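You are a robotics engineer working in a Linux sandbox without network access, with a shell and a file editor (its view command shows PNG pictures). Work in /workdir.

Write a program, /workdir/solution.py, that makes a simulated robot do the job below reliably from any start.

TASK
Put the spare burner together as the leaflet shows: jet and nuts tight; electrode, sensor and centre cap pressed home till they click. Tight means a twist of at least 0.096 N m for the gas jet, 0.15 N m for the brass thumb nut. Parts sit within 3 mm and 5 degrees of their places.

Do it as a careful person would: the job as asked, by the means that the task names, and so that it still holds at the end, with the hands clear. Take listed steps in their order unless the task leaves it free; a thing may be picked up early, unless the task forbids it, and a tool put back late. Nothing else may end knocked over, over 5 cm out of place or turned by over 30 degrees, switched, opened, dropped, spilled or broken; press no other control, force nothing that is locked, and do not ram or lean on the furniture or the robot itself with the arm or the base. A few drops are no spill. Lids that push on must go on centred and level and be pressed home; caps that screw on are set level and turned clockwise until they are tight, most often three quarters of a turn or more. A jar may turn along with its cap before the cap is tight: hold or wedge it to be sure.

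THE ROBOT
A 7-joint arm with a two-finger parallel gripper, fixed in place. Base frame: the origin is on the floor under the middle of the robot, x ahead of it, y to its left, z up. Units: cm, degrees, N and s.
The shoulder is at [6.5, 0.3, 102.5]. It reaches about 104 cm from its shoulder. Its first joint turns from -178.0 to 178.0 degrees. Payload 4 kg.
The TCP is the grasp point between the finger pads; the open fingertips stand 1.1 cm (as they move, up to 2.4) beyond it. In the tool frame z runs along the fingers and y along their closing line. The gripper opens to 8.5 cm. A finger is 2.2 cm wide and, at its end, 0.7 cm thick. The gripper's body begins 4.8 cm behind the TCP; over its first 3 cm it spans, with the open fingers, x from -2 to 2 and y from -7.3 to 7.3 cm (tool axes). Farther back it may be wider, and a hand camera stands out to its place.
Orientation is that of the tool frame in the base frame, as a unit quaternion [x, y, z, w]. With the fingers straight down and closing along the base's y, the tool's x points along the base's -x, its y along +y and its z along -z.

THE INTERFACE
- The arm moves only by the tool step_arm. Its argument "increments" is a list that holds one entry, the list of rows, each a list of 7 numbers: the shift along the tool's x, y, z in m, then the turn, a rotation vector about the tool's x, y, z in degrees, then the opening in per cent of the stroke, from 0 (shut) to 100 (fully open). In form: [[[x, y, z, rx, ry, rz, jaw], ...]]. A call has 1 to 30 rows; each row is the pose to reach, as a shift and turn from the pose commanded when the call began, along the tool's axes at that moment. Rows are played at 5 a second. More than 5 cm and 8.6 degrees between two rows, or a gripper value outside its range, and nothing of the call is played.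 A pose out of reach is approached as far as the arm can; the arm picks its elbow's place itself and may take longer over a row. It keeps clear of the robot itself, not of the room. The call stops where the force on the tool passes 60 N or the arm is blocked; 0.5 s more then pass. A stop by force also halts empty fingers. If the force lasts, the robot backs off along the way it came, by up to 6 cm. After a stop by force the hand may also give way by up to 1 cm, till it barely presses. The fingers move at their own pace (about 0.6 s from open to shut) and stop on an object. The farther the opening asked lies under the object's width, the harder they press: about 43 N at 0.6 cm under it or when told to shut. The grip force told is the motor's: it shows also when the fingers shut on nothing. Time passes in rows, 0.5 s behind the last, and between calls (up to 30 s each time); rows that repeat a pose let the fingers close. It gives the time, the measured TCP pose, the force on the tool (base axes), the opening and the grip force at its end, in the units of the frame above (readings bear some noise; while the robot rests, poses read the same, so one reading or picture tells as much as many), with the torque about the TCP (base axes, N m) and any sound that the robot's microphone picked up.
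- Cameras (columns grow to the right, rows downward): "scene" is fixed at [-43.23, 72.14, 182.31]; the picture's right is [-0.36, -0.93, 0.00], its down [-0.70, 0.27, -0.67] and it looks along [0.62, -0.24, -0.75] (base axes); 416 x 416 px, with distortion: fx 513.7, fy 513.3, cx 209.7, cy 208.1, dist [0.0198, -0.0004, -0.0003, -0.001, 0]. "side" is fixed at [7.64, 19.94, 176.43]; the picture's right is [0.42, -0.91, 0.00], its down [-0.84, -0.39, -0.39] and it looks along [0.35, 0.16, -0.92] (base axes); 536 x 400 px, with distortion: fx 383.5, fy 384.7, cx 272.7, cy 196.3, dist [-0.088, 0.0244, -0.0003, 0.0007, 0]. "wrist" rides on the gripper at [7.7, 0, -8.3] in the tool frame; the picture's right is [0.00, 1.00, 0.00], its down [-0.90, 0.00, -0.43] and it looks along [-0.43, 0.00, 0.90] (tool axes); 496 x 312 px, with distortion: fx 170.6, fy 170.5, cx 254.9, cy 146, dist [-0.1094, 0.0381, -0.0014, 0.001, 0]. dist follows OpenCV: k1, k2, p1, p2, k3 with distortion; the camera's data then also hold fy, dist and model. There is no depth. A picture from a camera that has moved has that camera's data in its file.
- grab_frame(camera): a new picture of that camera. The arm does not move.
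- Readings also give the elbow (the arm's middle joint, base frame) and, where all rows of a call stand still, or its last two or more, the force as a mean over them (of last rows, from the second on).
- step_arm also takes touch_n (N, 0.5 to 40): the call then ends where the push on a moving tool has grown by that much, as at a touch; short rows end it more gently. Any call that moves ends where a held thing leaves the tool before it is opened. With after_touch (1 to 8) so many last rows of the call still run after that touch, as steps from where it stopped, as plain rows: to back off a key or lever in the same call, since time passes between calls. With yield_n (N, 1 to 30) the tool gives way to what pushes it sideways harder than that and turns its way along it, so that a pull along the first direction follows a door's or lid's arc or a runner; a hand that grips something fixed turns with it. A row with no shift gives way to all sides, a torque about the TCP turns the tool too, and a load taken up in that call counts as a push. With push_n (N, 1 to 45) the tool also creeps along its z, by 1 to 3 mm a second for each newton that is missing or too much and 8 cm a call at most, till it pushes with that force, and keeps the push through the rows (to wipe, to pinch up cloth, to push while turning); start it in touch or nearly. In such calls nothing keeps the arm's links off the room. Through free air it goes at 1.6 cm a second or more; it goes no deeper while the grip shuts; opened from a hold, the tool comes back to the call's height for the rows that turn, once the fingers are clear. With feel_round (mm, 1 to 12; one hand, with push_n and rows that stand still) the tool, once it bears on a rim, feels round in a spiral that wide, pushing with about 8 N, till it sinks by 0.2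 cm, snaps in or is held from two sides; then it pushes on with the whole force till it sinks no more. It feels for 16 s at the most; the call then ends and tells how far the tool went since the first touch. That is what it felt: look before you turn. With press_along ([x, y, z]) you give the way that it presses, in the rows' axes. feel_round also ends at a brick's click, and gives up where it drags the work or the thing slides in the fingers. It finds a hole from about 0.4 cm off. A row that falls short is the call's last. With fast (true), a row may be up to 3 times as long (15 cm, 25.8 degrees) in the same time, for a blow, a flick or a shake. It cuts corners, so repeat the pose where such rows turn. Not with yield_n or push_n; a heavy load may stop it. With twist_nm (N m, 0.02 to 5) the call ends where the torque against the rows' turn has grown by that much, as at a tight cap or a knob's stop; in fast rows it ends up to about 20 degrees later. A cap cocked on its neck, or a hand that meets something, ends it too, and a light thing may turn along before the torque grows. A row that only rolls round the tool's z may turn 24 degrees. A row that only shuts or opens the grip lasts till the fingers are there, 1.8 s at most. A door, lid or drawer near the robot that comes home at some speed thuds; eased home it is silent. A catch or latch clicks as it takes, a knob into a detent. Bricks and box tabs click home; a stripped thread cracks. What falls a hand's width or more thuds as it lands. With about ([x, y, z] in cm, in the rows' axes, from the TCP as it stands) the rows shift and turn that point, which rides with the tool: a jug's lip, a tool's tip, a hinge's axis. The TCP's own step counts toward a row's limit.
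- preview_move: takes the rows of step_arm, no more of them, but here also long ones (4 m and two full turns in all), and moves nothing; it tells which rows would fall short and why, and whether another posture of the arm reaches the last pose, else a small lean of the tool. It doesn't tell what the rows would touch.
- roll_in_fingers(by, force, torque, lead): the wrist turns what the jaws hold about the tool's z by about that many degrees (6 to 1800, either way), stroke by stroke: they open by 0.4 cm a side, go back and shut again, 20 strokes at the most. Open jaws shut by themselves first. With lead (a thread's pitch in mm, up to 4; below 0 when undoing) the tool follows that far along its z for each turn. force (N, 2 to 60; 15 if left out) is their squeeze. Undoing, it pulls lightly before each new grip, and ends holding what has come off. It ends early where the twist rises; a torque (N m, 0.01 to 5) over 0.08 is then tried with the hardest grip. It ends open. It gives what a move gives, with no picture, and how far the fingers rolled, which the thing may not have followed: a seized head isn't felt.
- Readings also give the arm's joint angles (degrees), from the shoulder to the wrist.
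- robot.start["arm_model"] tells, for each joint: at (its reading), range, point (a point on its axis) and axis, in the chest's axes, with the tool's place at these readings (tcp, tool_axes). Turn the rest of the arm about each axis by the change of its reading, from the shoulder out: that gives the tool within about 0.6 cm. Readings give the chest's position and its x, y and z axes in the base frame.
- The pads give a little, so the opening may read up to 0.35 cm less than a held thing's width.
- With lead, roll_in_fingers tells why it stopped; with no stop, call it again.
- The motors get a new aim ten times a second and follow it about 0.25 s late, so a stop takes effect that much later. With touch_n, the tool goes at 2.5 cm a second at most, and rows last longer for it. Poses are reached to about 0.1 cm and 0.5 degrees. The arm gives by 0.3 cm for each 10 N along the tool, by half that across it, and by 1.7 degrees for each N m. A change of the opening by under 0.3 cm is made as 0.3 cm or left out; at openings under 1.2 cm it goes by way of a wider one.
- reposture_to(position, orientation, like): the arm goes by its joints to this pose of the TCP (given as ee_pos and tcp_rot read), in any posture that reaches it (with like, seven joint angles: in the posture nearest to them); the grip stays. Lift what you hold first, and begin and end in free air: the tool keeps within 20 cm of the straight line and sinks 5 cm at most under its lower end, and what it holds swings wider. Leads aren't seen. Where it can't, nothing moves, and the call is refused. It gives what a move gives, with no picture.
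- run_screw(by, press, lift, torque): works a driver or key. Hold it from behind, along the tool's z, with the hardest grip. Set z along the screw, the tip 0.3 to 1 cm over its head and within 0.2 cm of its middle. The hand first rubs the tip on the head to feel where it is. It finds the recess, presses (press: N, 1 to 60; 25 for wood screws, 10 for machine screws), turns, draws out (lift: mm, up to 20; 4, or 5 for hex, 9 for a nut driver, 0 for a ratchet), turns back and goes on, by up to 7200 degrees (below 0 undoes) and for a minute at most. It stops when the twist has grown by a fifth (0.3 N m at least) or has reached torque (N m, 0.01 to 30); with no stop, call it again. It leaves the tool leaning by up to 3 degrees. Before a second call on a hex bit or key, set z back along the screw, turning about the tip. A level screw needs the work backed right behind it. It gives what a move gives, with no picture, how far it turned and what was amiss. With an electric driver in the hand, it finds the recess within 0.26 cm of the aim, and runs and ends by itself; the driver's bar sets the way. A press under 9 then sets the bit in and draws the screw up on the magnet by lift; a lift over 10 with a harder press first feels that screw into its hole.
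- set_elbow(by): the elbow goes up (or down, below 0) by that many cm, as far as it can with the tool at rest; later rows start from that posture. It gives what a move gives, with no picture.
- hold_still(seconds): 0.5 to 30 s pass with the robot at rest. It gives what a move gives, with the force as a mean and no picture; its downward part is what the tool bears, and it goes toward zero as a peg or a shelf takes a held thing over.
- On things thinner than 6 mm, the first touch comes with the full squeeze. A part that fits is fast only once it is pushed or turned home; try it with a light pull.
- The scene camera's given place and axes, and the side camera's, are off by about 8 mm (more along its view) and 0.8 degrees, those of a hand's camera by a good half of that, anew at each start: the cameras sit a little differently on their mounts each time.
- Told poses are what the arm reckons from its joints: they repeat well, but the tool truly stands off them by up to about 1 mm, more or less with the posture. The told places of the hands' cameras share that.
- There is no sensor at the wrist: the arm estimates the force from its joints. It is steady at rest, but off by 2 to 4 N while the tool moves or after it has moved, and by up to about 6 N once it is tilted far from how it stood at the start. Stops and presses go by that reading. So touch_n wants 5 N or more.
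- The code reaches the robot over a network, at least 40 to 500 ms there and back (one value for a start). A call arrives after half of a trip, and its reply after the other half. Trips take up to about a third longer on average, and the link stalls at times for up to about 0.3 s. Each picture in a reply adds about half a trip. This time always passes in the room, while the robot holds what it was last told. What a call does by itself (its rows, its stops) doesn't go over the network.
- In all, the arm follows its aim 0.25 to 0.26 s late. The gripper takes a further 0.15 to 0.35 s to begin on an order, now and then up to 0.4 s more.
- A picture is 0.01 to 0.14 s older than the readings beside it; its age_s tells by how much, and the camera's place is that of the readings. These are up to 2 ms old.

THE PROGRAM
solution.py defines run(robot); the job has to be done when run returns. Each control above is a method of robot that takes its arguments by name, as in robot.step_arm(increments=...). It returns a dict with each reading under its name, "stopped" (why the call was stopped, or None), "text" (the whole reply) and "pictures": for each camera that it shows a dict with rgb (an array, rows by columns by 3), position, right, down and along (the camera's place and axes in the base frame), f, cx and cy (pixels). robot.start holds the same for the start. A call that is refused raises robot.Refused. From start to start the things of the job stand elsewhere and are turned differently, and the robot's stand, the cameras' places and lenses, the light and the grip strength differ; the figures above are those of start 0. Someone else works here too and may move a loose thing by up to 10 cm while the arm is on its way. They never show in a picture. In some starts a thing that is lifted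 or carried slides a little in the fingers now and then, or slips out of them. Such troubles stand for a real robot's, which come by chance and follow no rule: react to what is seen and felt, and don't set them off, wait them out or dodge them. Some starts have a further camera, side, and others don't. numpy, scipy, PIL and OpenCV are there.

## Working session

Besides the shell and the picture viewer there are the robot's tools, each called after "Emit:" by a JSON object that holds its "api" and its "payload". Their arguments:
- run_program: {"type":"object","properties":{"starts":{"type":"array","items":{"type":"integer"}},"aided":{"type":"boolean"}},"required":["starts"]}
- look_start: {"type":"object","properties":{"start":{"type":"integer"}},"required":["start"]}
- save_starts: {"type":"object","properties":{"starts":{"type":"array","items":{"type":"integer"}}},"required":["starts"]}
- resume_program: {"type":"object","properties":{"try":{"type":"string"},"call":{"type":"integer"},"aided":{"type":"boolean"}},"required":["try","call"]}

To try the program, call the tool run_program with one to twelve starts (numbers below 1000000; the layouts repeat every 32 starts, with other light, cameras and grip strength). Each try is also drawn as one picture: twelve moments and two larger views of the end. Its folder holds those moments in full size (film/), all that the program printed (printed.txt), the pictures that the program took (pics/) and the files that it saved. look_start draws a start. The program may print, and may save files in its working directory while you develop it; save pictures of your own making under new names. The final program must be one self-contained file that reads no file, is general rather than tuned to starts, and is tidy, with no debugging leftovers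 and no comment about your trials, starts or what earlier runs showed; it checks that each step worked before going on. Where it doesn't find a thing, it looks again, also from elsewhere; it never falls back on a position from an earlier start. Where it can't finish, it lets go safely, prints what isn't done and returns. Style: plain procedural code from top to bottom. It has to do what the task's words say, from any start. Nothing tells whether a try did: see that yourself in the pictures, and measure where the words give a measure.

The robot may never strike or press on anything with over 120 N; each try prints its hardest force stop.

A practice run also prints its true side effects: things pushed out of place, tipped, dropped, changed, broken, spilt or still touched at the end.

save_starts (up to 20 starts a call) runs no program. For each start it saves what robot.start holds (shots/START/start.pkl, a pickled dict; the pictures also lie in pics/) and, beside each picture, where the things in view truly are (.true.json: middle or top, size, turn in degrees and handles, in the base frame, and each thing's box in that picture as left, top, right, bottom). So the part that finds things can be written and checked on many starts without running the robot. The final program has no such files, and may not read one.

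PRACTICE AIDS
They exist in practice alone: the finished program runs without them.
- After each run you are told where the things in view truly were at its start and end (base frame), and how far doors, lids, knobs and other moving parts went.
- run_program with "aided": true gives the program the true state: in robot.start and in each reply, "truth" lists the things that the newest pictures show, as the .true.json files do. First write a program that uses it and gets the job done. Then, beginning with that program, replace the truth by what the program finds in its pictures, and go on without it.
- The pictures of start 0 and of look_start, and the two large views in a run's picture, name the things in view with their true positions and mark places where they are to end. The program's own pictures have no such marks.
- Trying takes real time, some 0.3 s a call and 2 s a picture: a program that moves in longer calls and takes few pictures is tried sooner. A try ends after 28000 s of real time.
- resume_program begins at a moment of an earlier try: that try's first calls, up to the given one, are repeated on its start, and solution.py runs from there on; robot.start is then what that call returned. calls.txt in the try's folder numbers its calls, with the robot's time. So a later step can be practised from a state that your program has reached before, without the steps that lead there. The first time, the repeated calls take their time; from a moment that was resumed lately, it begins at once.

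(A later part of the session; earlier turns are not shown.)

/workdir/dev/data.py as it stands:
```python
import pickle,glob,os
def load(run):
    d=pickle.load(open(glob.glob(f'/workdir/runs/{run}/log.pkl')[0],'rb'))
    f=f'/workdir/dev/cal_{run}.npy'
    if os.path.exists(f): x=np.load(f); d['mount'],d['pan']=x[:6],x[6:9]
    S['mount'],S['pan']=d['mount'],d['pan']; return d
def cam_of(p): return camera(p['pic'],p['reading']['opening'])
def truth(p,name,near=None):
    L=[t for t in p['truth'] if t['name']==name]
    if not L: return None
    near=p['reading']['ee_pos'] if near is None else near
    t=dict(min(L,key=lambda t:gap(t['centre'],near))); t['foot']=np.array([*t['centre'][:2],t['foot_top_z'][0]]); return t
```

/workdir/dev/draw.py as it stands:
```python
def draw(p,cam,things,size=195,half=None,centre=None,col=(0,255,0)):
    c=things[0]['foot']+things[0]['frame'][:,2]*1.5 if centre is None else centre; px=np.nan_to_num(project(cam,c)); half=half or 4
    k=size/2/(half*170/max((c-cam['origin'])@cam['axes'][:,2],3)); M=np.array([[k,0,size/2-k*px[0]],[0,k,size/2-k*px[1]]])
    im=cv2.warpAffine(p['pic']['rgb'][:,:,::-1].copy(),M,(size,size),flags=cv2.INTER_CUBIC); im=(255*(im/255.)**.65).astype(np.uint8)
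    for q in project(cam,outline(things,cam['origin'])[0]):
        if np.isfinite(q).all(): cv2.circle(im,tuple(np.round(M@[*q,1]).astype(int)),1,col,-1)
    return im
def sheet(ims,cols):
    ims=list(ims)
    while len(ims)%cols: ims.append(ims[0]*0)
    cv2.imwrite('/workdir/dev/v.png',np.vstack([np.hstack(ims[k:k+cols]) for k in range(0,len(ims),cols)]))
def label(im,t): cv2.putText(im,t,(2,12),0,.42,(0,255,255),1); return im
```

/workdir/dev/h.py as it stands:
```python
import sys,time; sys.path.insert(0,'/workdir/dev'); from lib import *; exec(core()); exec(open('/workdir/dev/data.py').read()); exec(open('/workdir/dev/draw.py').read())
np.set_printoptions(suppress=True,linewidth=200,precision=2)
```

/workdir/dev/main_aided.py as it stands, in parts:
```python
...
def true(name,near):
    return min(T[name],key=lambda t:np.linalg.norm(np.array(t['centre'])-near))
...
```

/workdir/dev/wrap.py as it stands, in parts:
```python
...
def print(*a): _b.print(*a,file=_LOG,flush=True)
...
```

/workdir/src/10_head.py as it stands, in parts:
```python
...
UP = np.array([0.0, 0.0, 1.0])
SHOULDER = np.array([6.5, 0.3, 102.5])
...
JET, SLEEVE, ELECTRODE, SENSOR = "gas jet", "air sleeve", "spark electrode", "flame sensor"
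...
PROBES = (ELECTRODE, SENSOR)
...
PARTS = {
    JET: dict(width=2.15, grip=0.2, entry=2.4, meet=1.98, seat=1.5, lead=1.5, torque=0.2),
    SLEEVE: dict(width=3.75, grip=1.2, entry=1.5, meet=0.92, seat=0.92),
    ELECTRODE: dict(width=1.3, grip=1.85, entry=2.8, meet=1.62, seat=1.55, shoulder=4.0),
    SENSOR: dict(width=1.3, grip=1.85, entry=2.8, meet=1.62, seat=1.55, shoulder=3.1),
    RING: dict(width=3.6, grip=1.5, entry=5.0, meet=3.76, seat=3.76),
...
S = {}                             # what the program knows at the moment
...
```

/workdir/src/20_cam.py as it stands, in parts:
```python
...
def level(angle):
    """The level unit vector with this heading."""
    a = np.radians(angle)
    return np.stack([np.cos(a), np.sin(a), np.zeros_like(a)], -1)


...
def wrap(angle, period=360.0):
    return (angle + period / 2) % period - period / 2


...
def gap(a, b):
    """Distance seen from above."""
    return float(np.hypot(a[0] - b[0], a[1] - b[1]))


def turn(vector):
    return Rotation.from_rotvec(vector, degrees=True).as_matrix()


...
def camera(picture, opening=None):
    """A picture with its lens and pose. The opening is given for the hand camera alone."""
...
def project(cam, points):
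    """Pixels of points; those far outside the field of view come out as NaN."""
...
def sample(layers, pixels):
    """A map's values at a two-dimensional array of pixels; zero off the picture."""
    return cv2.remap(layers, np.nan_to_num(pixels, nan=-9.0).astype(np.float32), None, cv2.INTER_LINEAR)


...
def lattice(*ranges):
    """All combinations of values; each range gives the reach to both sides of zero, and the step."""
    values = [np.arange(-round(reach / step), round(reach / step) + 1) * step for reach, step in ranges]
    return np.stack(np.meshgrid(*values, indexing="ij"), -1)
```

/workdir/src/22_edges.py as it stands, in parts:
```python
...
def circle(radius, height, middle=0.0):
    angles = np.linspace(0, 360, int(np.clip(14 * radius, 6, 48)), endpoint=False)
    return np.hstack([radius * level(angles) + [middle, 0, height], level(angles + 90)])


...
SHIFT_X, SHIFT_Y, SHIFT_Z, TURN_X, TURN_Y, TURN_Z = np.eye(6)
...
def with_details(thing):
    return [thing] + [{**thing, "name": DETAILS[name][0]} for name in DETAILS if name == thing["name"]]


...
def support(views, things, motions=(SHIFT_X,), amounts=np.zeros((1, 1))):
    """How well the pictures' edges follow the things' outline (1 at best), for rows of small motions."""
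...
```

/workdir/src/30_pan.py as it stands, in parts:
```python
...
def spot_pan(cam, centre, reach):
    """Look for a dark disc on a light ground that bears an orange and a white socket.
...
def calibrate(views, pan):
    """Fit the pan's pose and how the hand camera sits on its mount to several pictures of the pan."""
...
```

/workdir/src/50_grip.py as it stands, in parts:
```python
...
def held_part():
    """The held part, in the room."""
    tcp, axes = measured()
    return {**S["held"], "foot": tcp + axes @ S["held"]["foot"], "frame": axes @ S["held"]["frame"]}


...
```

```bash
cd /workdir && grep -n -B8 -A2 'forearm leant' runs/018_start28/log.txt | cut -c1-200; grep -n -B3 'hand on something' runs/018_start28/log.txt | cut -c1-250; python3 - <<'EOF'
import pickle
d=pickle.load(open('/workdir/runs/018_start28/log.pkl','rb'))
for i in (17,18,19): print(d['pics'][i]['reading'])
print([(t['name'],t['centre'],t.get('size')) for t in d['start_truth']])
EOF
ls runs/018_start28 runs/018_start28/film; ls runs/018_start28/pics | head
```

```text
117-== ('air sleeve', 0, 0)
118->> choose_grip  -> [66.23 45.72 77.67 60.   10.  ] 
119-  #82 travel t=211.4 p=[34.68, 48.33, 85.03] h=-33.0 F=[-1.3, 1.5, -1.5] o=3.58 g=0.0 q3,7=15,-84 
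120-  #83 travel t=214.8 p=[62.48, 39.06, 84.96] h=59.7 F=[-3.3, 1.5, 0.3] o=5.18 g=0.1 q3,7=-7,23 
121-  #84 travel t=216.1 p=[62.44, 39.16, 84.95] h=60.0 F=[-1.8, 1.1, -0.6] o=5.18 g=0.1 q3,7=-7,23 
122-  #85 pic[18] pick_up
123->> support air sleeve 1 0.71
124->> choose_grip  -> [66.26 46.11 77.67 60.   10.  ] 
125:  #86 travel t=219.0 p=[62.19, 40.54, 84.65] h=60.0 F=[-0.1, 1.7, -0.1] o=5.18 g=0.0 q3,7=-8,22 ['the forearm leant on something, up to 64 N', 'hardest press of base, trunk or arm so far: 64 N', '
126-  #87 travel t=221.2 p=[66.25, 46.19, 80.35] h=59.9 F=[-4.3, 0.9, -0.8] o=5.18 g=0.1 q3,7=-9,23 ['hardest press of base, trunk or arm so far: 64 N']
127-  #88 pic[19] pick_up
132->> pick_up [air sleeve@[66.32 46.21 74.  ] ax[0. 0. 1.] yaw0.0 s0.47] -> True TRUE [66.3, 46.2, 75.4] yaw 94.0 tilt 0
133->> choose_placing  -> [[34.69 48.29 78.58 88.86  9.87], 0.05] 
134-  #91 carry_over t=227.0 p=[66.27, 46.09, 79.7] h=59.9 F=[-3.5, 1.1, -2.7] o=3.81 g=30.9 q3,7=-9,23 ['hardest press of base, trunk or arm so far: 64 N']
135:  #92 travel t=228.8 p=[65.5, 45.95, 81.97] h=60.1 F=[-4.1, -1.9, -0.2] o=3.81 g=30.6 q3,7=-9,23 ['hardest press of base, trunk or arm so far: 64 N', 'stopped in row 2: the arm was blocked (hand on something outside); the commanded pose is now th
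{'stopped': None, 'time_s': 209.6, 'ee_pos': [34.74, 48.41, 80.81], 'tcp_rot': [0.959, -0.285, 0.001, -0.001], 'ft_force': [-0.2, 0.4, -1.0], 'wrist_torque': [-0.12, -0.17, -0.14], 'opening': 3.58, 'gripper_force': 0.0, 'joint angles': [66.9, 48.1, 14.0, 79.8, -12.8, 53.6, -82.9], 'elbow': [18.79, 28.7, 130.49], "joints allow a turn about the tool's z of": [120.0, -310.0], 'chest position': [0.0, -0.0, 102.49], 'chest axes': [[1.0, 0.0, 0.0], [0.0, 1.0, 0.0], [0.0, 0.0, 1.0]]}
{'stopped': None, 'time_s': 216.1, 'ee_pos': [62.44, 39.16, 84.95], 'tcp_rot': [0.866, 0.5, 0.0, 0.001], 'ft_force': [-1.8, 1.1, -0.6], 'wrist_torque': [-0.17, -0.32, -0.07], 'opening': 5.18, 'gripper_force': 0.1, 'joint angles': [32.8, 63.9, -7.1, 35.9, 6.5, 80.4, 23.0], 'elbow': [38.01, 20.0, 121.09], "joints allow a turn about the tool's z of": [210.0, -160.0], 'chest position': [0.0, -0.0, 102.49], 'chest axes': [[1.0, 0.0, 0.0], [0.0, 1.0, 0.0], [0.0, 0.0, 1.0]]}
{'stopped': None, 'time_s': 221.2, 'ee_pos': [66.25, 46.19, 80.35], 'tcp_rot': [0.863, 0.498, 0.078, -0.042], 'ft_force': [-4.3, 0.9, -0.8], 'wrist_torque': [-0.12, -0.68, -0.05], 'opening': 5.18, 'gripper_force': 0.1, 'joint angles': [34.0, 71.7, -8.6, 27.8, 4.6, 71.3, 22.8], 'elbow': [39.4, 21.9, 115.83], "joints allow a turn about the tool's z of": [210.0, -160.0], 'chest position': [0.0, -0.0, 102.49], 'chest axes': [[1.0, 0.0, 0.0], [0.0, 1.0, 0.0], [0.0, 0.0, 1.0]], 'hardest press of base, trunk or arm so far': '64 N', 'stops so far': 1}
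[('air sleeve', [66.2, 46.3, 75.4], [3.8, 3.8, 2.8]), ('burner ring', [21.4, 63.9, 75.5], [18.8, 11.7, 3.1]), ('spark guard', [40.7, 29.7, 77.1], [2.9, 2.9, 6.2]), ('gas jet', [59.3, 49.8, 74.9], [2.1, 2.4, 1.8]), ('centre cap', [31.4, 21.9, 74.7], [4.8, 4.8, 1.4]), ('spark electrode', [52.6, 43.7, 77.0], [1.3, 1.3, 4.9]), ('flame sensor', [57.0, 40.1, 77.1], [1.3, 1.3, 5.1]), ('brass thumb nut', [3.2, 54.7, 75.1], [2.5, 2.5, 2.2]), ('brass thumb nut', [8.9, 48.0, 75.1], [2.5, 2.5, 2.2]), ('burner pan', [34.7, 48.4, 76.5], [21.2, 21.2, 5.0]), ('probe holder', [54.8, 41.9, 75.0], [11.0, 4.4, 2.0])]
runs/018_start28:
calls.txt
film
film.png
log.pkl
log.txt
pics
printed.txt
solution.py

runs/018_start28/film:
00_0s.png
01_36s.png
02_81s.png
03_117s.png
04_258s.png
05_358s.png
06_493s.png
07_675s.png
08_954s.png
09_1137s.png
10_1349s.png
11_1508s.png
000_scene.json
000_scene.png
000_side.json
000_side.png
000_wrist.json
000_wrist.png
002_wrist.json
002_wrist.png
006_wrist.json
006_wrist.png
```

View /workdir/runs/018_start28/film.png

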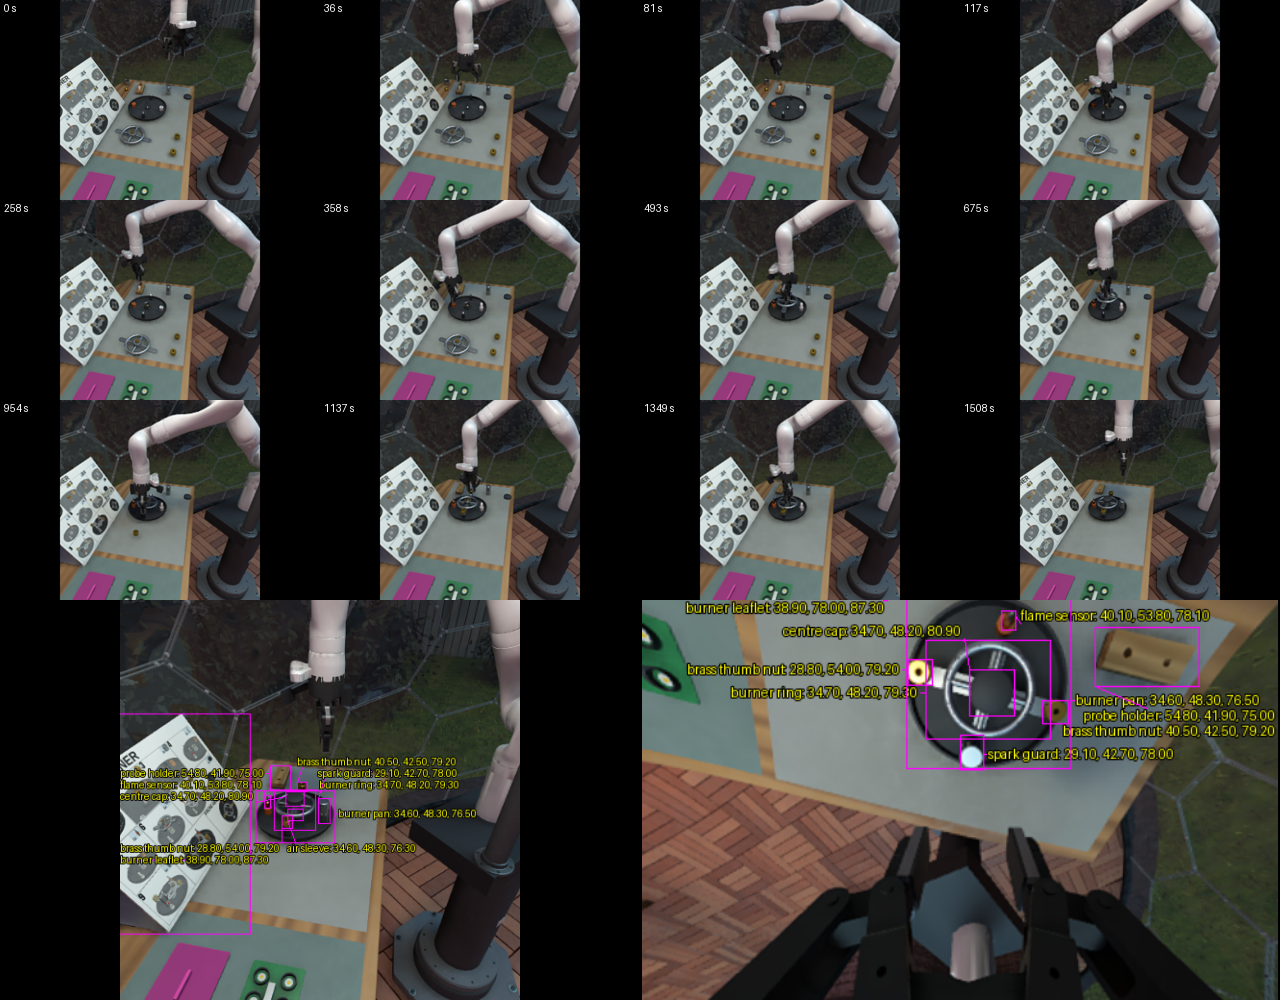

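```bash
cd /workdir && python3 - <<'EOF'
import cv2,numpy as np,pickle
d=pickle.load(open('/workdir/runs/018_start28/log.pkl','rb'))
a=cv2.imread('runs/018_start28/pics/000_scene.png'); b=cv2.imread('runs/018_start28/pics/000_side.png'); c=cv2.imread('runs/018_start28/film/04_258s.png')
w=[d['pics'][i]['pic']['rgb'][:,:,::-1] for i in (0,18,19)]
def f(im,h): return cv2.resize(im,(int(im.shape[1]*h/im.shape[0]),h),interpolation=cv2.INTER_CUBIC)
r1=np.hstack([f(x,520) for x in (a,b)]); r2=np.hstack([f(x,312) for x in w]); W=max(r1.shape[1],r2.shape[1])
im=np.vstack([np.pad(r,((0,0),(0,W-r.shape[1]),(0,0))) for r in (r1,r2)]); cv2.imwrite('dev/v.png',(255*(im/255.)**.7).astype(np.uint8))
EOF
cat runs/018_start28/pics/000_scene.json | head -c 600; echo; cat runs/018_start28/pics/000_side.json | head -c 600; sed -n 84,95p runs/018_start28/calls.txt | cut -c1-300; cat runs/018_start28/printed.txt
```

```text
{"position": [-31.03, 84.68, 133.87], "right": [-0.5697, -0.8218, 0.0], "down": [-0.4658, 0.3229, -0.8238], "along": [0.6771, -0.4694, -0.5668], "f": 350.3, "cx": 209.7, "cy": 208.1, "fy": 350.0, "dist": [0.0198, -0.0004, -0.0003, -0.001, 0], "model": "radial", "age_s": 0.082}
{"position": [19.57, 39.07, 179.26], "right": [0.7511, -0.6602, 0.0], "down": [-0.6466, -0.7357, -0.2014], "along": [0.133, 0.1513, -0.9795], "f": 462.2, "cx": 272.7, "cy": 196.3, "fy": 463.6, "dist": [-0.088, 0.0244, -0.0003, 0.0007, 0], "model": "radial", "age_s": 0.12}84 216.1 s step_arm
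85 216.4 s grab_frame
86 219.0 s step_arm
87 221.2 s step_arm
88 221.5 s grab_frame
89 223.8 s step_arm
90 225.5 s step_arm
91 227.0 s step_arm
92 228.8 s step_arm
93 231.8 s step_arm
94 233.4 s set_elbow
95 234.6 s step_arm
```

View /workdir/dev/v.png

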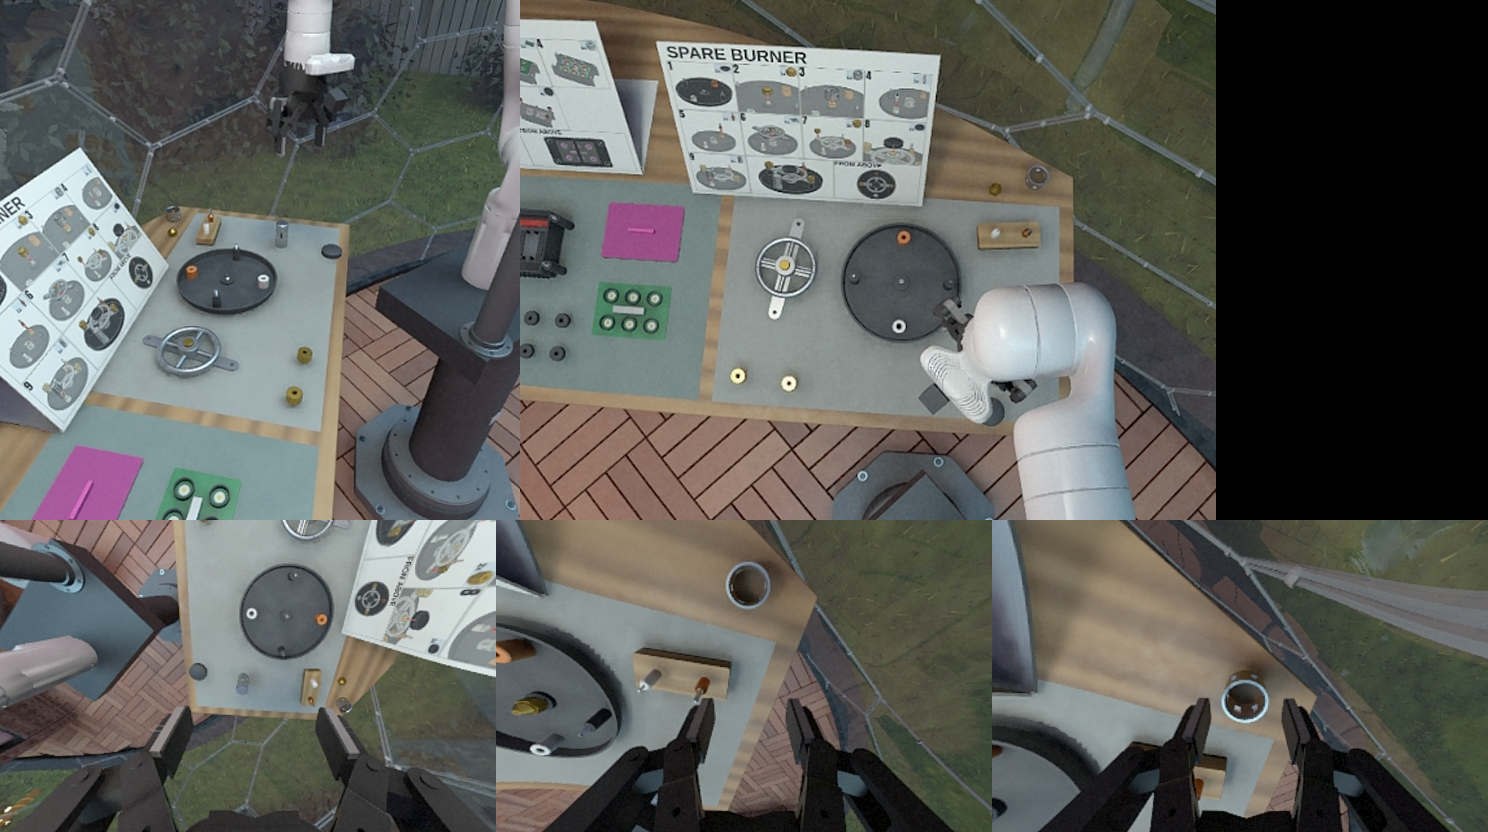

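```bash
cd /workdir && ls shots | head -50 | tr '\n' ' '; cat > dev/t2.py <<'EOF'
exec(open('/workdir/dev/h.py').read())
import json
# scene and side pictures of all runs, in the pan's frame
def views_of(run):
    d=load(run); pan=d['pan'].copy(); pan[2]=round(pan[2]/45)*45; out=[]
    for n in ('scene','side'):
        f=f'/workdir/runs/{run}/pics/000_{n}'
        if os.path.exists(f+'.png'):
            j=json.load(open(f+'.json')); j['rgb']=cv2.imread(f+'.png')[:,:,::-1]; out.append((n,j,pan))
    return out
if __name__=='__main__':
    ims=[]
    for run in sorted(os.listdir('runs')):
        if run[:3] in('017','018'):
            for n,j,pan in views_of(run):
                if n=='scene':
                    p=(np.array(j['position'])-[*pan[:2],0])@turn(pan[2]*UP); print(run,p,np.array(j['along'])@turn(pan[2]*UP),j['f'],'robot',(-np.array([*pan[:2],0]))@turn(pan[2]*UP))
                    ims.append(label(cv2.resize((255*(j['rgb'][:,:,::-1]/255.)**.7).astype(np.uint8),(300,300),interpolation=cv2.INTER_AREA),run[4:]))
    sheet(ims,5)
EOF
python3 dev/t2.py
```

```text
0 1 10 11 12 13 14 15 16 17 18 19 2 20 21 22 23 24 25 26 27 28 29 3 30 31 4 5 6 7 8 9 017_start2 [-39.97  67.03 190.03] [ 0.26 -0.55 -0.8 ] 515.2 robot [-55.19   0.84   0.  ]
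017_start3 [-39.87 -55.03 155.46] [ 0.37  0.56 -0.74] 476.7 robot [-51.63  -9.66   0.  ]
018_start1 [-43.49 -68.45 138.73] [ 0.36  0.73 -0.58] 377.1 robot [-65.8   -9.67   0.  ]
018_start10 [-51.78  59.57 140.91] [ 0.48 -0.65 -0.59] 332.4 robot [-65.89  -9.65   0.  ]
018_start13 [-49.88  91.98 154.27] [ 0.34 -0.76 -0.55] 474.5 robot [-62.24   1.08   0.  ]
018_start14 [-45.15  72.29 178.22] [ 0.3  -0.61 -0.73] 470.6 robot [-58.74   4.58   0.  ]
018_start15 [-34.58  66.17 134.03] [ 0.35 -0.75 -0.56] 343.7 robot [-65.78  -9.69   0.  ]
018_start16 [-47.14  44.76 156.46] [ 0.41 -0.5  -0.76] 312.6 robot [-62.17 -13.39   0.  ]
018_start17 [-42.49  61.   139.88] [ 0.4  -0.69 -0.6 ] 322.6 robot [-69.33   0.97   0.  ]
018_start18 [-39.76  44.9  157.27] [ 0.37 -0.53 -0.76] 316.3 robot [-65.9   -9.74   0.  ]
018_start19 [-35.84  34.91 162.  ] [ 0.36 -0.44 -0.82] 321.1 robot [-48.16  -6.21   0.  ]
018_start28 [-20.76  72.17 133.87] [ 0.15 -0.81 -0.57] 350.3 robot [-58.7   -9.65   0.  ]
018_start31 [-37.63  65.36 136.5 ] [ 0.35 -0.74 -0.57] 324.9 robot [-69.41  -6.15   0.  ]
018_start9 [-32.05  43.93 161.8 ] [ 0.28 -0.51 -0.81] 328.9 robot [-65.17   4.54   0.  ]
```

View /workdir/dev/v.png

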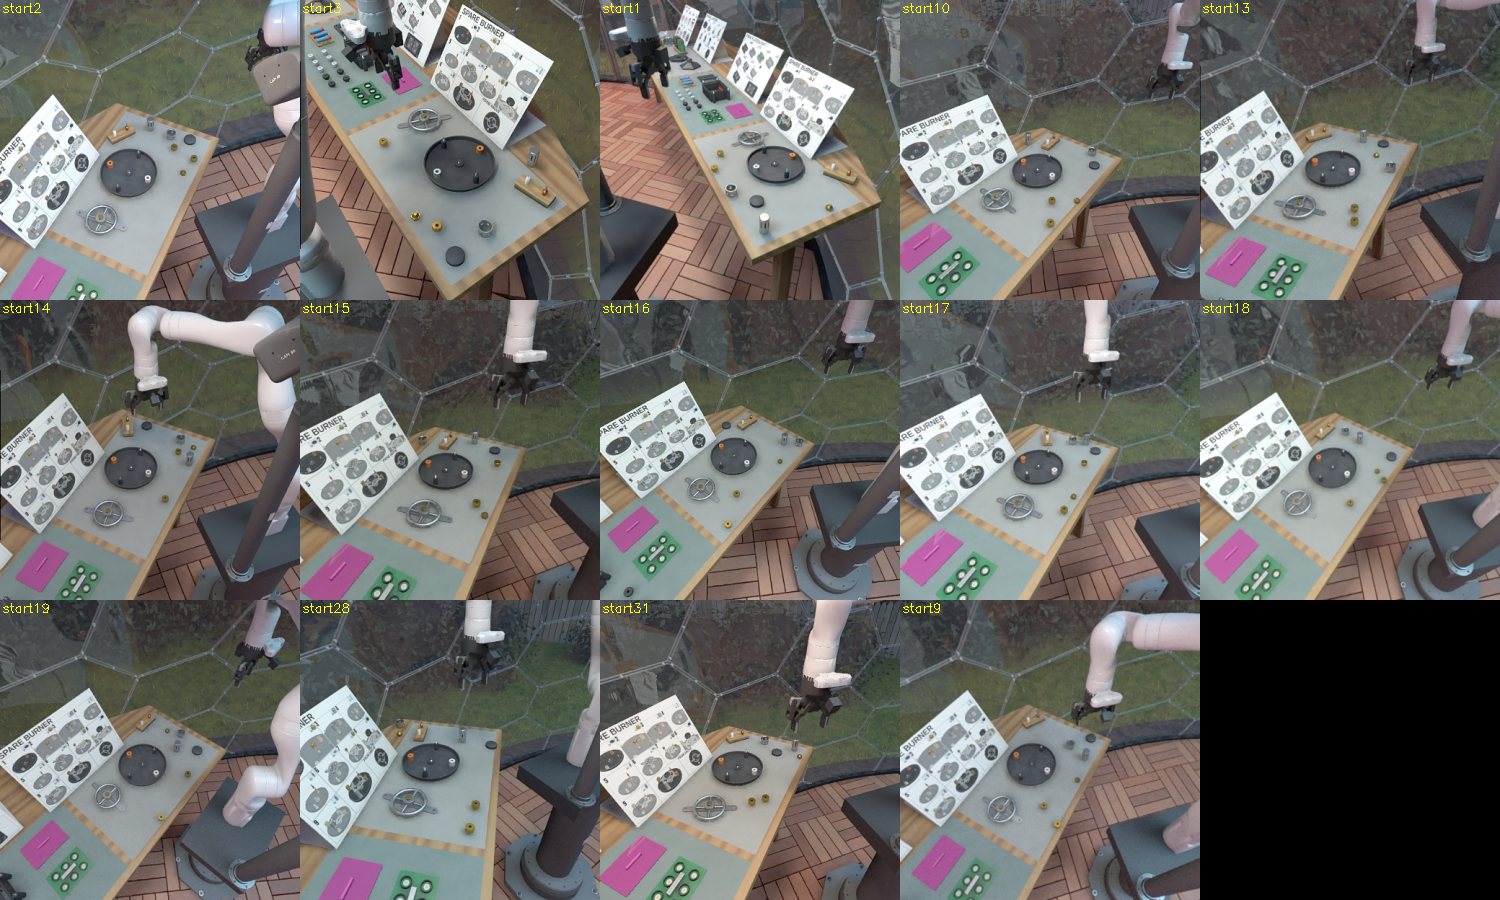

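```bash
cd /workdir && ls shots/5 shots/5/pics; cat > dev/t3.py <<'EOF'
exec(open('/workdir/dev/h.py').read())
import json
from scipy.optimize import minimize
V=[]
for k in range(32):
    tr=[]
    for f in glob.glob(f'shots/{k}/pics/*.true.json'):
        t=json.load(open(f)); tr+=t if isinstance(t,list) else t.get('things',[])
    pans=[t for t in tr if t['name']=='burner pan']
    st=pickle.load(open(f'shots/{k}/start.pkl','rb'))
    r=spot_pan(camera(st['pictures']['scene']),(40,15),70)[1]
    pan=np.array([*pans[0]['centre'][:2],pans[0]['yaw']+90]) if pans else None
    if pan is None: continue
    for n in ('scene','side'):
        if n in st['pictures']:
            c=camera(st['pictures'][n]); g=np.log(st['pictures'][n]['rgb'].astype(np.float32).min(2)+15)
            rid=cv2.morphologyEx(g,cv2.MORPH_TOPHAT,np.ones((7,7))); c['ridge']=np.dstack([cv2.GaussianBlur(np.minimum(rid,.5),(0,0),2.0),np.ones_like(g)]); c['pan']=pan; c['rgb']=st['pictures'][n]['rgb']; V.append(c)
print(len(V))
def tobase(c,P): return P@turn(c['pan'][2]*UP).T+[*c['pan'][:2],0]
# floor ortho
G=lattice((200,1),(200,1))[...,::-1]*[1,-1]+[-90,60]; G=np.dstack([G,np.zeros(G.shape[:2])]); acc=np.zeros((*G.shape[:2],4))
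for c in V: acc+=sample(np.dstack([c['rgb'].astype(np.float32),np.ones(c['rgb'].shape[:2],np.float32)]),project(c,tobase(c,G)))
fl=(acc[...,2::-1]/np.maximum(acc[...,3:],1e-3)).astype(np.uint8)
def ridge(P):
    a=sum(sample(c['ridge'],project(c,tobase(c,P))) for c in V); return a[...,0]/(a[...,1]+3),a[...,1]
# depth along rays from a guessed centre
C=np.array([-90,50,30.]); az,el=np.meshgrid(np.arange(-100,0,.5),np.arange(50,-10,-.5)); D=level(az)*np.cos(np.radians(el))[...,None]+np.sin(np.radians(el))[...,None]*UP
Rs=np.arange(115,175,2.); vol=np.array([ridge(C+R*D)[0] for R in Rs]); np.savez('dev/vol.npz',vol=vol,Rs=Rs,D=D,C=C)
mx=vol.max(0); dep=cv2.applyColorMap((vol.argmax(0)*255/len(Rs)).astype(np.uint8),cv2.COLORMAP_JET)*np.clip((mx-.05)/.1,0,1)[...,None]
cv2.imwrite('dev/v.png',np.hstack([cv2.resize(fl,(600,600)),cv2.resize(dep.astype(np.uint8),(1000,600))]))
EOF
python3 dev/t3.py
```

```text
shots/5:
pics
start.pkl

shots/5/pics:
000_scene.json
000_scene.png
000_scene.true.json
000_side.json
000_side.png
000_side.true.json
000_wrist.json
000_wrist.png
000_wrist.true.json
42
```

View /workdir/dev/v.png

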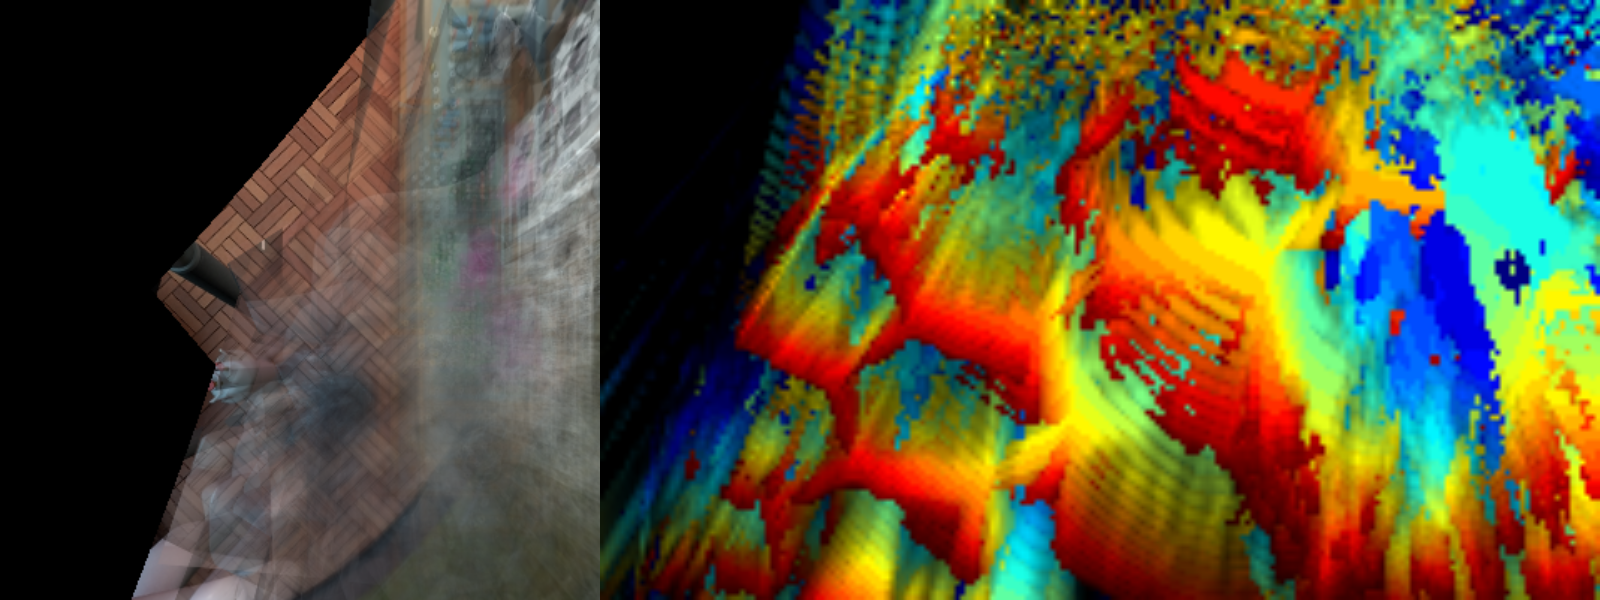

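```bash
cd /workdir && python3 - <<'EOF'
src=open('dev/t3.py').read().split('# floor ortho')[0]; exec(src)
def ridge(P):
    a=sum(sample(c['ridge'],project(c,tobase(c,P))) for c in V); return a[...,0]/(a[...,1]+3),a[...,1]
z=np.load('dev/vol.npz'); vol,Rs,D,C=z['vol'],z['Rs'],z['D'],z['C']
from scipy.ndimage import map_coordinates,gaussian_filter
hp=np.array([v-gaussian_filter(v,5) for v in vol])
def depth(x,D):
    o=C-x[:3]; b=D@o; return -b+np.sqrt(np.maximum(b*b-o@o+x[3]**2,0))
I,J=np.mgrid[:D.shape[0],:D.shape[1]]; m=(J>25)&(J<160)&(I>20)
def cost(x):
    t=depth(x,D); v=map_coordinates(hp,[(t[m]-115)/2,I[m],J[m]],order=1); return -np.mean(np.maximum(v,0)**3)*1e6
rng=np.random.default_rng(0); res=[]
for k in range(60):
    c=np.array([rng.uniform(-170,-80),rng.uniform(40,130),rng.uniform(-40,60)]); R=np.linalg.norm(c-[22,-33,100])
    r=minimize(cost,[*c,R],method='Nelder-Mead',options=dict(maxfev=500)); res.append((r.fun,r.x))
res.sort(key=lambda r:r[0])
for f,x in res[:6]: print(round(f,2),x)
x=res[0][1]; az,el=np.meshgrid(np.arange(-100,0,.15),np.arange(50,-10,-.15)); D2=level(az)*np.cos(np.radians(el))[...,None]+np.sin(np.radians(el))[...,None]*UP
P=C+depth(x,D2)[...,None]*D2; r=ridge(P)[0]; im=np.clip(r*900,0,255).astype(np.uint8); im=cv2.resize(np.dstack([im]*3),None,fx=2,fy=2)
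for a in range(100,660,100):
    for b in range(40,400,80): cv2.circle(im,(2*a,2*b),2,(0,255,255),-1); cv2.putText(im,','.join(str(int(v)) for v in P[b,a]),(2*a+3,2*b),0,.4,(0,255,255),1)
cv2.imwrite('dev/v.png',im)
for p in ([12.8,-25.4,115.6],[26.1,-22,91.5],[20.8,-23.8,74]): print(p,x[3]-np.linalg.norm(p-x[:3]))
EOF
```

```text
42
-15.04 [-192.31   90.51   47.24  252.32]
-14.88 [-179.12   86.16   45.56  239.42]
-14.73 [-153.25   75.97   48.    212.11]
-14.7 [-160.57   70.31   57.41  213.99]
-14.46 [-151.65   73.08   45.58  210.09]
-14.4 [-166.98   85.43   45.59  228.48]
[12.8, -25.4, 115.6] 7.012503699834696
[26.1, -22, 91.5] 2.684872391576164
[20.8, -23.8, 74] 9.017506576616512
```

View /workdir/dev/v.png

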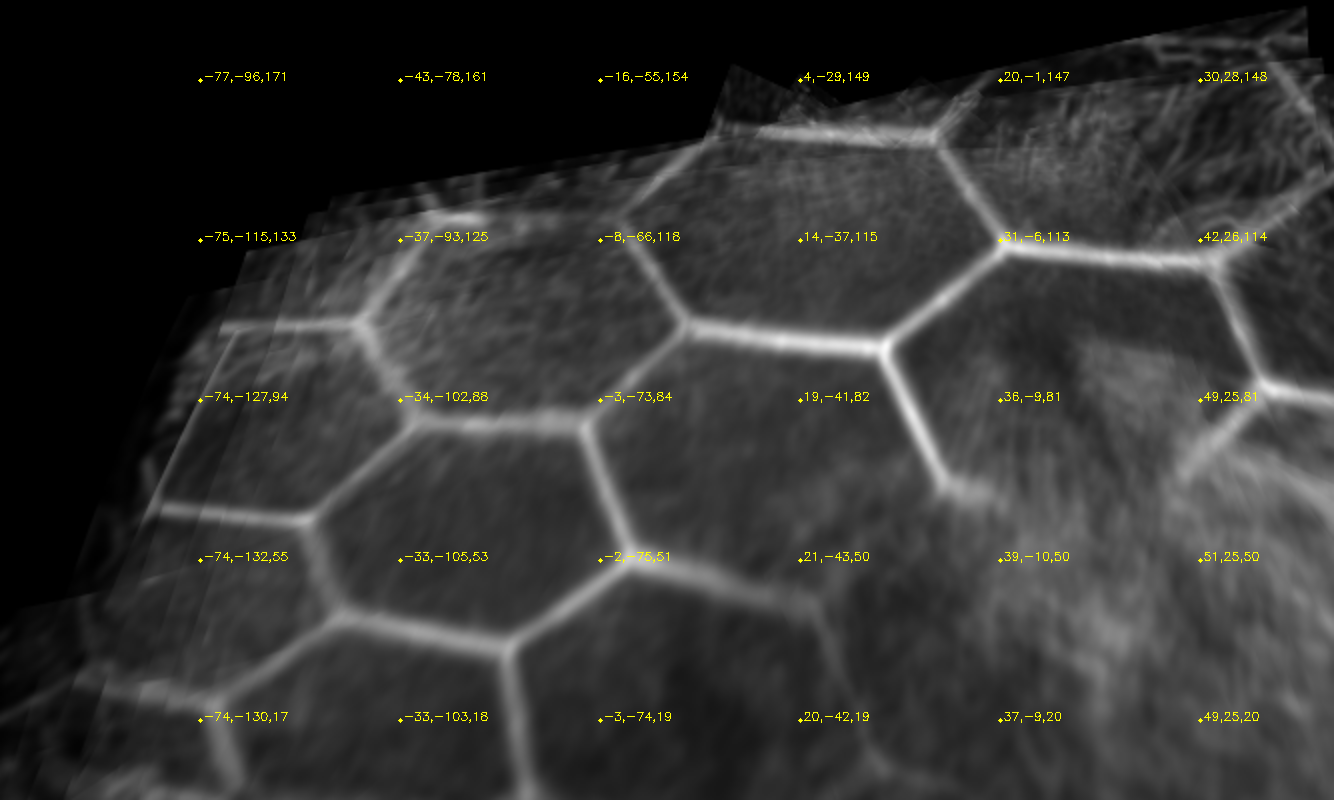

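```bash
cd /workdir && python3 - <<'EOF'
exec(open('/workdir/dev/h.py').read())
import json,re
C=np.array([-192.3,90.5,47.2]); R=252.3
rows=[]; LAY={}
for k in range(32):
    tr=[]
    for f in glob.glob(f'shots/{k}/pics/*.true.json'):
        t=json.load(open(f)); tr+=t if isinstance(t,list) else t.get('things',[])
    pans=[t for t in tr if t['name']=='burner pan']
    if pans: pan=np.array([*pans[0]['centre'][:2],pans[0]['yaw']+90])
    else: print('no pan',k); continue
    seen={}
    for t in tr:
        if t['name'] in PARTS or t['name']=='probe holder': seen[(t['name'],round(t['centre'][0]))]=t
    LAY[k]=(pan,[(t['name'],t['centre'],t['yaw']) for t in seen.values()])
    for t in seen.values():
        if t['name'] in PARTS:
            p=(np.array([*t['centre'][:2],76])-[*pan[:2],0])@turn(pan[2]*UP); rows.append((R-np.linalg.norm(p-C),k,t['name'],p[:2].round(0),round(gap(t['centre'],SHOULDER))))
pickle.dump(LAY,open('dev/layouts.pkl','wb')); print([len(v[1]) for v in LAY.values()])
for r in sorted(rows,key=lambda r:r[0])[:14]: print(round(r[0],1),*r[1:])
for run in sorted(os.listdir('runs')):
    if run[:3] not in('017','018'): continue
    d=load(run); pan=d['pan']; out=[]
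    for p in d['pics']:
        r=p['reading']; A=Rotation.from_quat(r['tcp_rot']).as_matrix(); pts=np.array(r['ee_pos'])+np.array([[0,0,-31],[7.7,0,-8.3]])@A.T
        out.append(R-np.linalg.norm((pts-[*pan[:2],0])@turn(pan[2]*UP)-C,axis=1))
    out=np.array(out); print(run,out.min(0),d['pics'][out[:,0].argmin()]['tag'])
EOF
```

```text
no pan 0
no pan 1
no pan 2
no pan 4
no pan 5
no pan 8
no pan 10
no pan 13
no pan 16
no pan 18
no pan 19
[9, 10, 10, 10, 10, 10, 10, 10, 10, 10, 9, 10, 9, 10, 10, 10, 10, 10, 10, 9, 8]
8.8 28 air sleeve [ 21. -24.] 75
10.8 27 spark guard [ 21. -19.] 78
10.8 7 centre cap [ 17. -26.] 75
11.2 23 air sleeve [ 18. -24.] 62
13.2 12 flame sensor [ 18. -20.] 77
14.2 15 air sleeve [ 19. -15.] 80
14.3 28 gas jet [ 18. -16.] 72
14.7 25 flame sensor [ 16. -21.] 70
14.9 14 flame sensor [ 14. -23.] 72
15.5 12 spark electrode [ 18. -15.] 76
16.0 30 flame sensor [ 16. -17.] 74
16.3 24 flame sensor [ 14. -20.] 68
16.3 21 flame sensor [ 14. -21.] 71
16.5 3 spark guard [ 18. -12.] 63
017_start2 [ 9.11 11.78] pick_up
017_start3 [9.01 7.04] pick_up
018_start1 [12.9  7.1] pick_up
018_start10 [12.03 10.81] pick_up
018_start13 [10.69  8.98] pick_up
018_start14 [11.07  7.99] pick_up
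018_start15 [12.53  8.85] pick_up
018_start16 [10.93 10.84] pick_up
018_start17 [16.46 14.25] pick_up
018_start18 [12.63  9.84] pick_up
018_start19 [7.04 5.55] pick_up
018_start28 [6.06 2.27] pick_up
018_start31 [15.23 12.14] pick_up
018_start9 [13.54  8.21] pick_up
```

```bash
cd /workdir && cat > dev/t.py <<'EOF'
exec(open('/workdir/dev/h.py').read())
for run in sorted(os.listdir('runs')):
    if run[:3] not in('017','018'): continue
    d=load(run); P=d['pics']; S['done']=[]
    T=[t for p in P[:8] for t in p['truth'] if t['name']=='burner pan'][0]; true=np.array([*T['centre'][:2],T['yaw']+90])
    out=[]
    for idx in ([1,2,3,4,5],[1,2,3,4,5,6,7,11,12],[2,3,4,6,7,11,12]):
        S['mount']=np.zeros(6); views=[cam_of(P[i]) for i in idx]; pan0=P[2]['state'].get('pan',None)
        t=time.time(); ok=calibrate(views,true+[.2,-.2,.8]); e=S['pan']-true; e[2]=wrap(e[2]); out.append(f"{ok} {e} {time.time()-t:.0f}s")
    print(run,*out,S['mount'])
EOF
python3 dev/t.py
```

```text
017_start2 True [-0.08  0.03  0.08] 3s True [-0.08  0.03 -0.03] 6s True [-0.08  0.03  0.01] 4s [ 0.32  0.76 -0.19 -0.54 -0.02 -0.05]
017_start3 True [-0.07 -0.04 -0.13] 3s True [-0.07 -0.04  0.11] 7s True [-0.07 -0.04  0.1 ] 5s [-0.04  0.35 -0.26 -0.1   0.37 -0.29]
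018_start1 True [-0.01 -0.04  0.35] 3s True [-0.   -0.04 -0.12] 7s True [-0.   -0.04 -0.11] 4s [ 0.02 -0.16 -0.04 -0.24 -0.07  0.77]
018_start10 True [0.07 0.01 0.07] 3s True [0.07 0.02 0.06] 5s True [0.07 0.03 0.07] 4s [-0.22 -0.24  0.11 -0.11  0.03  0.07]
018_start13 True [ 0.08 -0.15 -0.34] 4s True [ 0.07 -0.15 -0.12] 8s True [ 0.07 -0.15 -0.12] 6s [-0.47 -0.02 -0.51 -0.02  0.29 -0.27]
018_start14 True [ 0.07 -0.1  -0.28] 4s True [ 0.07 -0.1   0.02] 5s True [ 0.06 -0.1   0.02] 4s [-0.15  0.23  0.81 -0.18  0.67  0.13]
018_start15 True [-0.04 -0.03 -0.19] 2s True [-0.04 -0.03 -0.02] 6s True [-0.05 -0.03  0.03] 4s [ 0.04 -0.28  0.13 -0.58  0.57  0.13]
018_start16 True [-0.2   0.03  0.02] 3s True [-0.2   0.04  0.1 ] 5s True [-0.2   0.04  0.11] 4s [-0.05  0.29  0.13  0.01  0.48  0.13]
018_start17 True [ 0.01 -0.06  0.19] 2s True [ 0.01 -0.05 -0.01] 4s True [ 0.01 -0.05  0.01] 3s [-0.04  0.18 -0.12 -0.28  0.16  0.19]
018_start18 True [ 0.02  0.09 -0.34] 2s True [0.02 0.08 0.05] 4s True [0.02 0.08 0.04] 3s [ 0.14  0.06 -0.13  0.49 -0.01 -0.33]
018_start19 True [-0.04  0.11  0.17] 2s True [-0.03  0.11  0.04] 4s True [-0.03  0.11  0.08] 3s [ 0.03  0.34 -0.13 -0.21  0.46  0.41]
018_start28 True [-0.01 -0.01 -1.14] 2s True [-0.01 -0.01 -0.05] 4s True [-0.02 -0.01 -0.05] 3s [ 0.01 -0.39  0.37  0.44  0.23 -0.58]
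018_start31 True [0.03 0.03 0.45] 2s True [0.03 0.03 0.03] 4s True [0.03 0.03 0.06] 3s [ 0.53  0.23 -1.09 -0.23 -0.13  0.15]
018_start9 True [-0.1  -0.    0.78] 2s True [-0.09 -0.01  0.05] 4s True [-0.1  -0.01  0.1 ] 3s [ 0.21 -0.05  0.44 -0.04 -0.23  0.15]
```

```bash
cd /workdir && cat > dev/t.py <<'EOF'
exec(open('/workdir/dev/h.py').read())
E={}; ims=[]
for run in sorted(os.listdir('runs')):
    if run[:3] not in('017','018'): continue
    d=load(run); P=d['pics']
    for i,p in enumerate(P):
        if p['tag'].startswith('put_on'):
            S.update(p['state']); S['reading']=p['reading']; cam=cam_of(p); th=held_part(); n=th['name']; t=truth(p,n)
            if not t: continue
            true=th['foot'][2]-t['foot'][2]
            things=with_details(th); amounts=np.arange(-.3,1.5,.05)[:,None]; sc=support([cam],things,[-SHIFT_Z],amounts)
            E.setdefault(n,[]).append(f"{true:.2f}:{amounts[sc.argmax(),0]:.2f}/{sc.max():.2f}"+('*' if true>.2 else '')+(f"[{t['tilt']}]" if t['tilt']>1 else ''))
            if n in (JET,)+PROBES and run[9:] in ('9','10','1','17','28','3','14'): ims.append((n,label(draw(p,cam,things,size=200,half=3.5),f'{run[9:]} {true:.2f}')))
for n in E: print(n,' '.join(E[n]))
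sheet([im for n,im in sorted(ims,key=lambda a:a[0])],7)
EOF
python3 dev/t.py
```

```text
gas jet 0.06:0.10/0.46 -0.05:-0.05/0.38 0.01:-0.00/0.31 -0.02:-0.20/0.28 0.05:-0.00/0.46 -0.07:-0.10/0.50 -0.14:-0.20/0.34 0.03:0.80/0.37 -0.04:-0.00/0.48 -0.07:0.05/0.33 0.04:-0.15/0.43 -0.00:-0.00/0.45 0.01:0.20/0.40 0.30:0.35/0.34* 0.16:0.10/0.33
air sleeve 0.02:0.15/0.60 0.02:-0.00/0.67 -0.04:0.05/0.64 -0.01:0.10/0.48 -0.03:0.05/0.65 0.02:-0.00/0.66 0.08:-0.00/0.61 0.05:0.05/0.52 0.01:0.05/0.69 0.02:0.10/0.62 0.06:0.05/0.69 -0.02:0.10/0.63 0.04:0.10/0.62
spark electrode -0.01:0.40/0.06 0.02:0.10/0.19 -0.05:0.75/0.16 0.00:0.25/0.15 -0.03:0.20/0.05 0.10:0.15/0.09 0.01:0.20/0.11 -0.07:0.10/0.14 -0.08:0.05/0.07 0.06:0.20/0.16 -0.01:-0.00/0.15 -0.07:0.20/0.10 -0.05:0.35/0.20
flame sensor 0.05:0.05/0.26 0.04:0.10/0.29 -0.01:0.10/0.21 -0.06:-0.05/0.24 -0.04:-0.00/0.23 -0.01:-0.05/0.13 0.05:0.15/0.16 0.02:0.05/0.32 0.05:0.75/0.24 0.01:-0.05/0.24 0.03:0.05/0.15 -0.00:-0.10/0.18
burner ring 0.10:-0.05/0.70 0.03:-0.20/0.66 0.03:-0.05/0.62 -0.01:-0.15/0.66 0.51:0.35/0.59* 0.03:-0.20/0.68 0.03:-0.25/0.63 0.10:-0.10/0.71 0.03:-0.15/0.69 0.07:-0.10/0.70 0.27:0.20/0.53* 0.03:-0.15/0.69 0.09:-0.10/0.47
brass thumb nut 0.07:0.10/0.52 0.02:0.05/0.46 0.00:-0.05/0.43 -0.02:-0.00/0.51 0.03:-0.05/0.40 0.02:-0.00/0.53 0.02:-0.05/0.46 -0.01:-0.05/0.46 0.02:-0.10/0.57 -0.06:-0.10/0.58 0.04:-0.00/0.44 -0.03:-0.10/0.48 0.03:-0.05/0.41 0.04:-0.20/0.41 0.08:-0.10/0.47 0.08:-0.00/0.55 0.02:-0.05/0.48 0.01:-0.00/0.47 -0.02:-0.10/0.39 0.04:-0.05/0.44 0.00:-0.05/0.49 -0.03:-0.10/0.38 0.05:-0.10/0.44 -0.02:-0.10/0.49 0.06:-0.05/0.56
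centre cap 0.00:-0.05/0.46 -0.02:-0.00/0.49 0.07:-0.10/0.41 -0.04:-0.05/0.35 -0.06:-0.15/0.46 -0.05:-0.15/0.39 0.04:0.20/0.47 0.06:0.05/0.52 -0.04:-0.10/0.39 0.72:0.40/0.49* -0.01:-0.10/0.43
spark guard 0.01:0.05/0.53 0.01:-0.10/0.58 -0.08:-0.25/0.28 0.01:-0.15/0.58 0.02:-0.00/0.60 0.01:-0.00/0.65 -0.02:-0.05/0.53 0.03:-0.00/0.59 0.03:-0.10/0.60 0.05:-0.20/0.58 -0.05:-0.00/0.51
```

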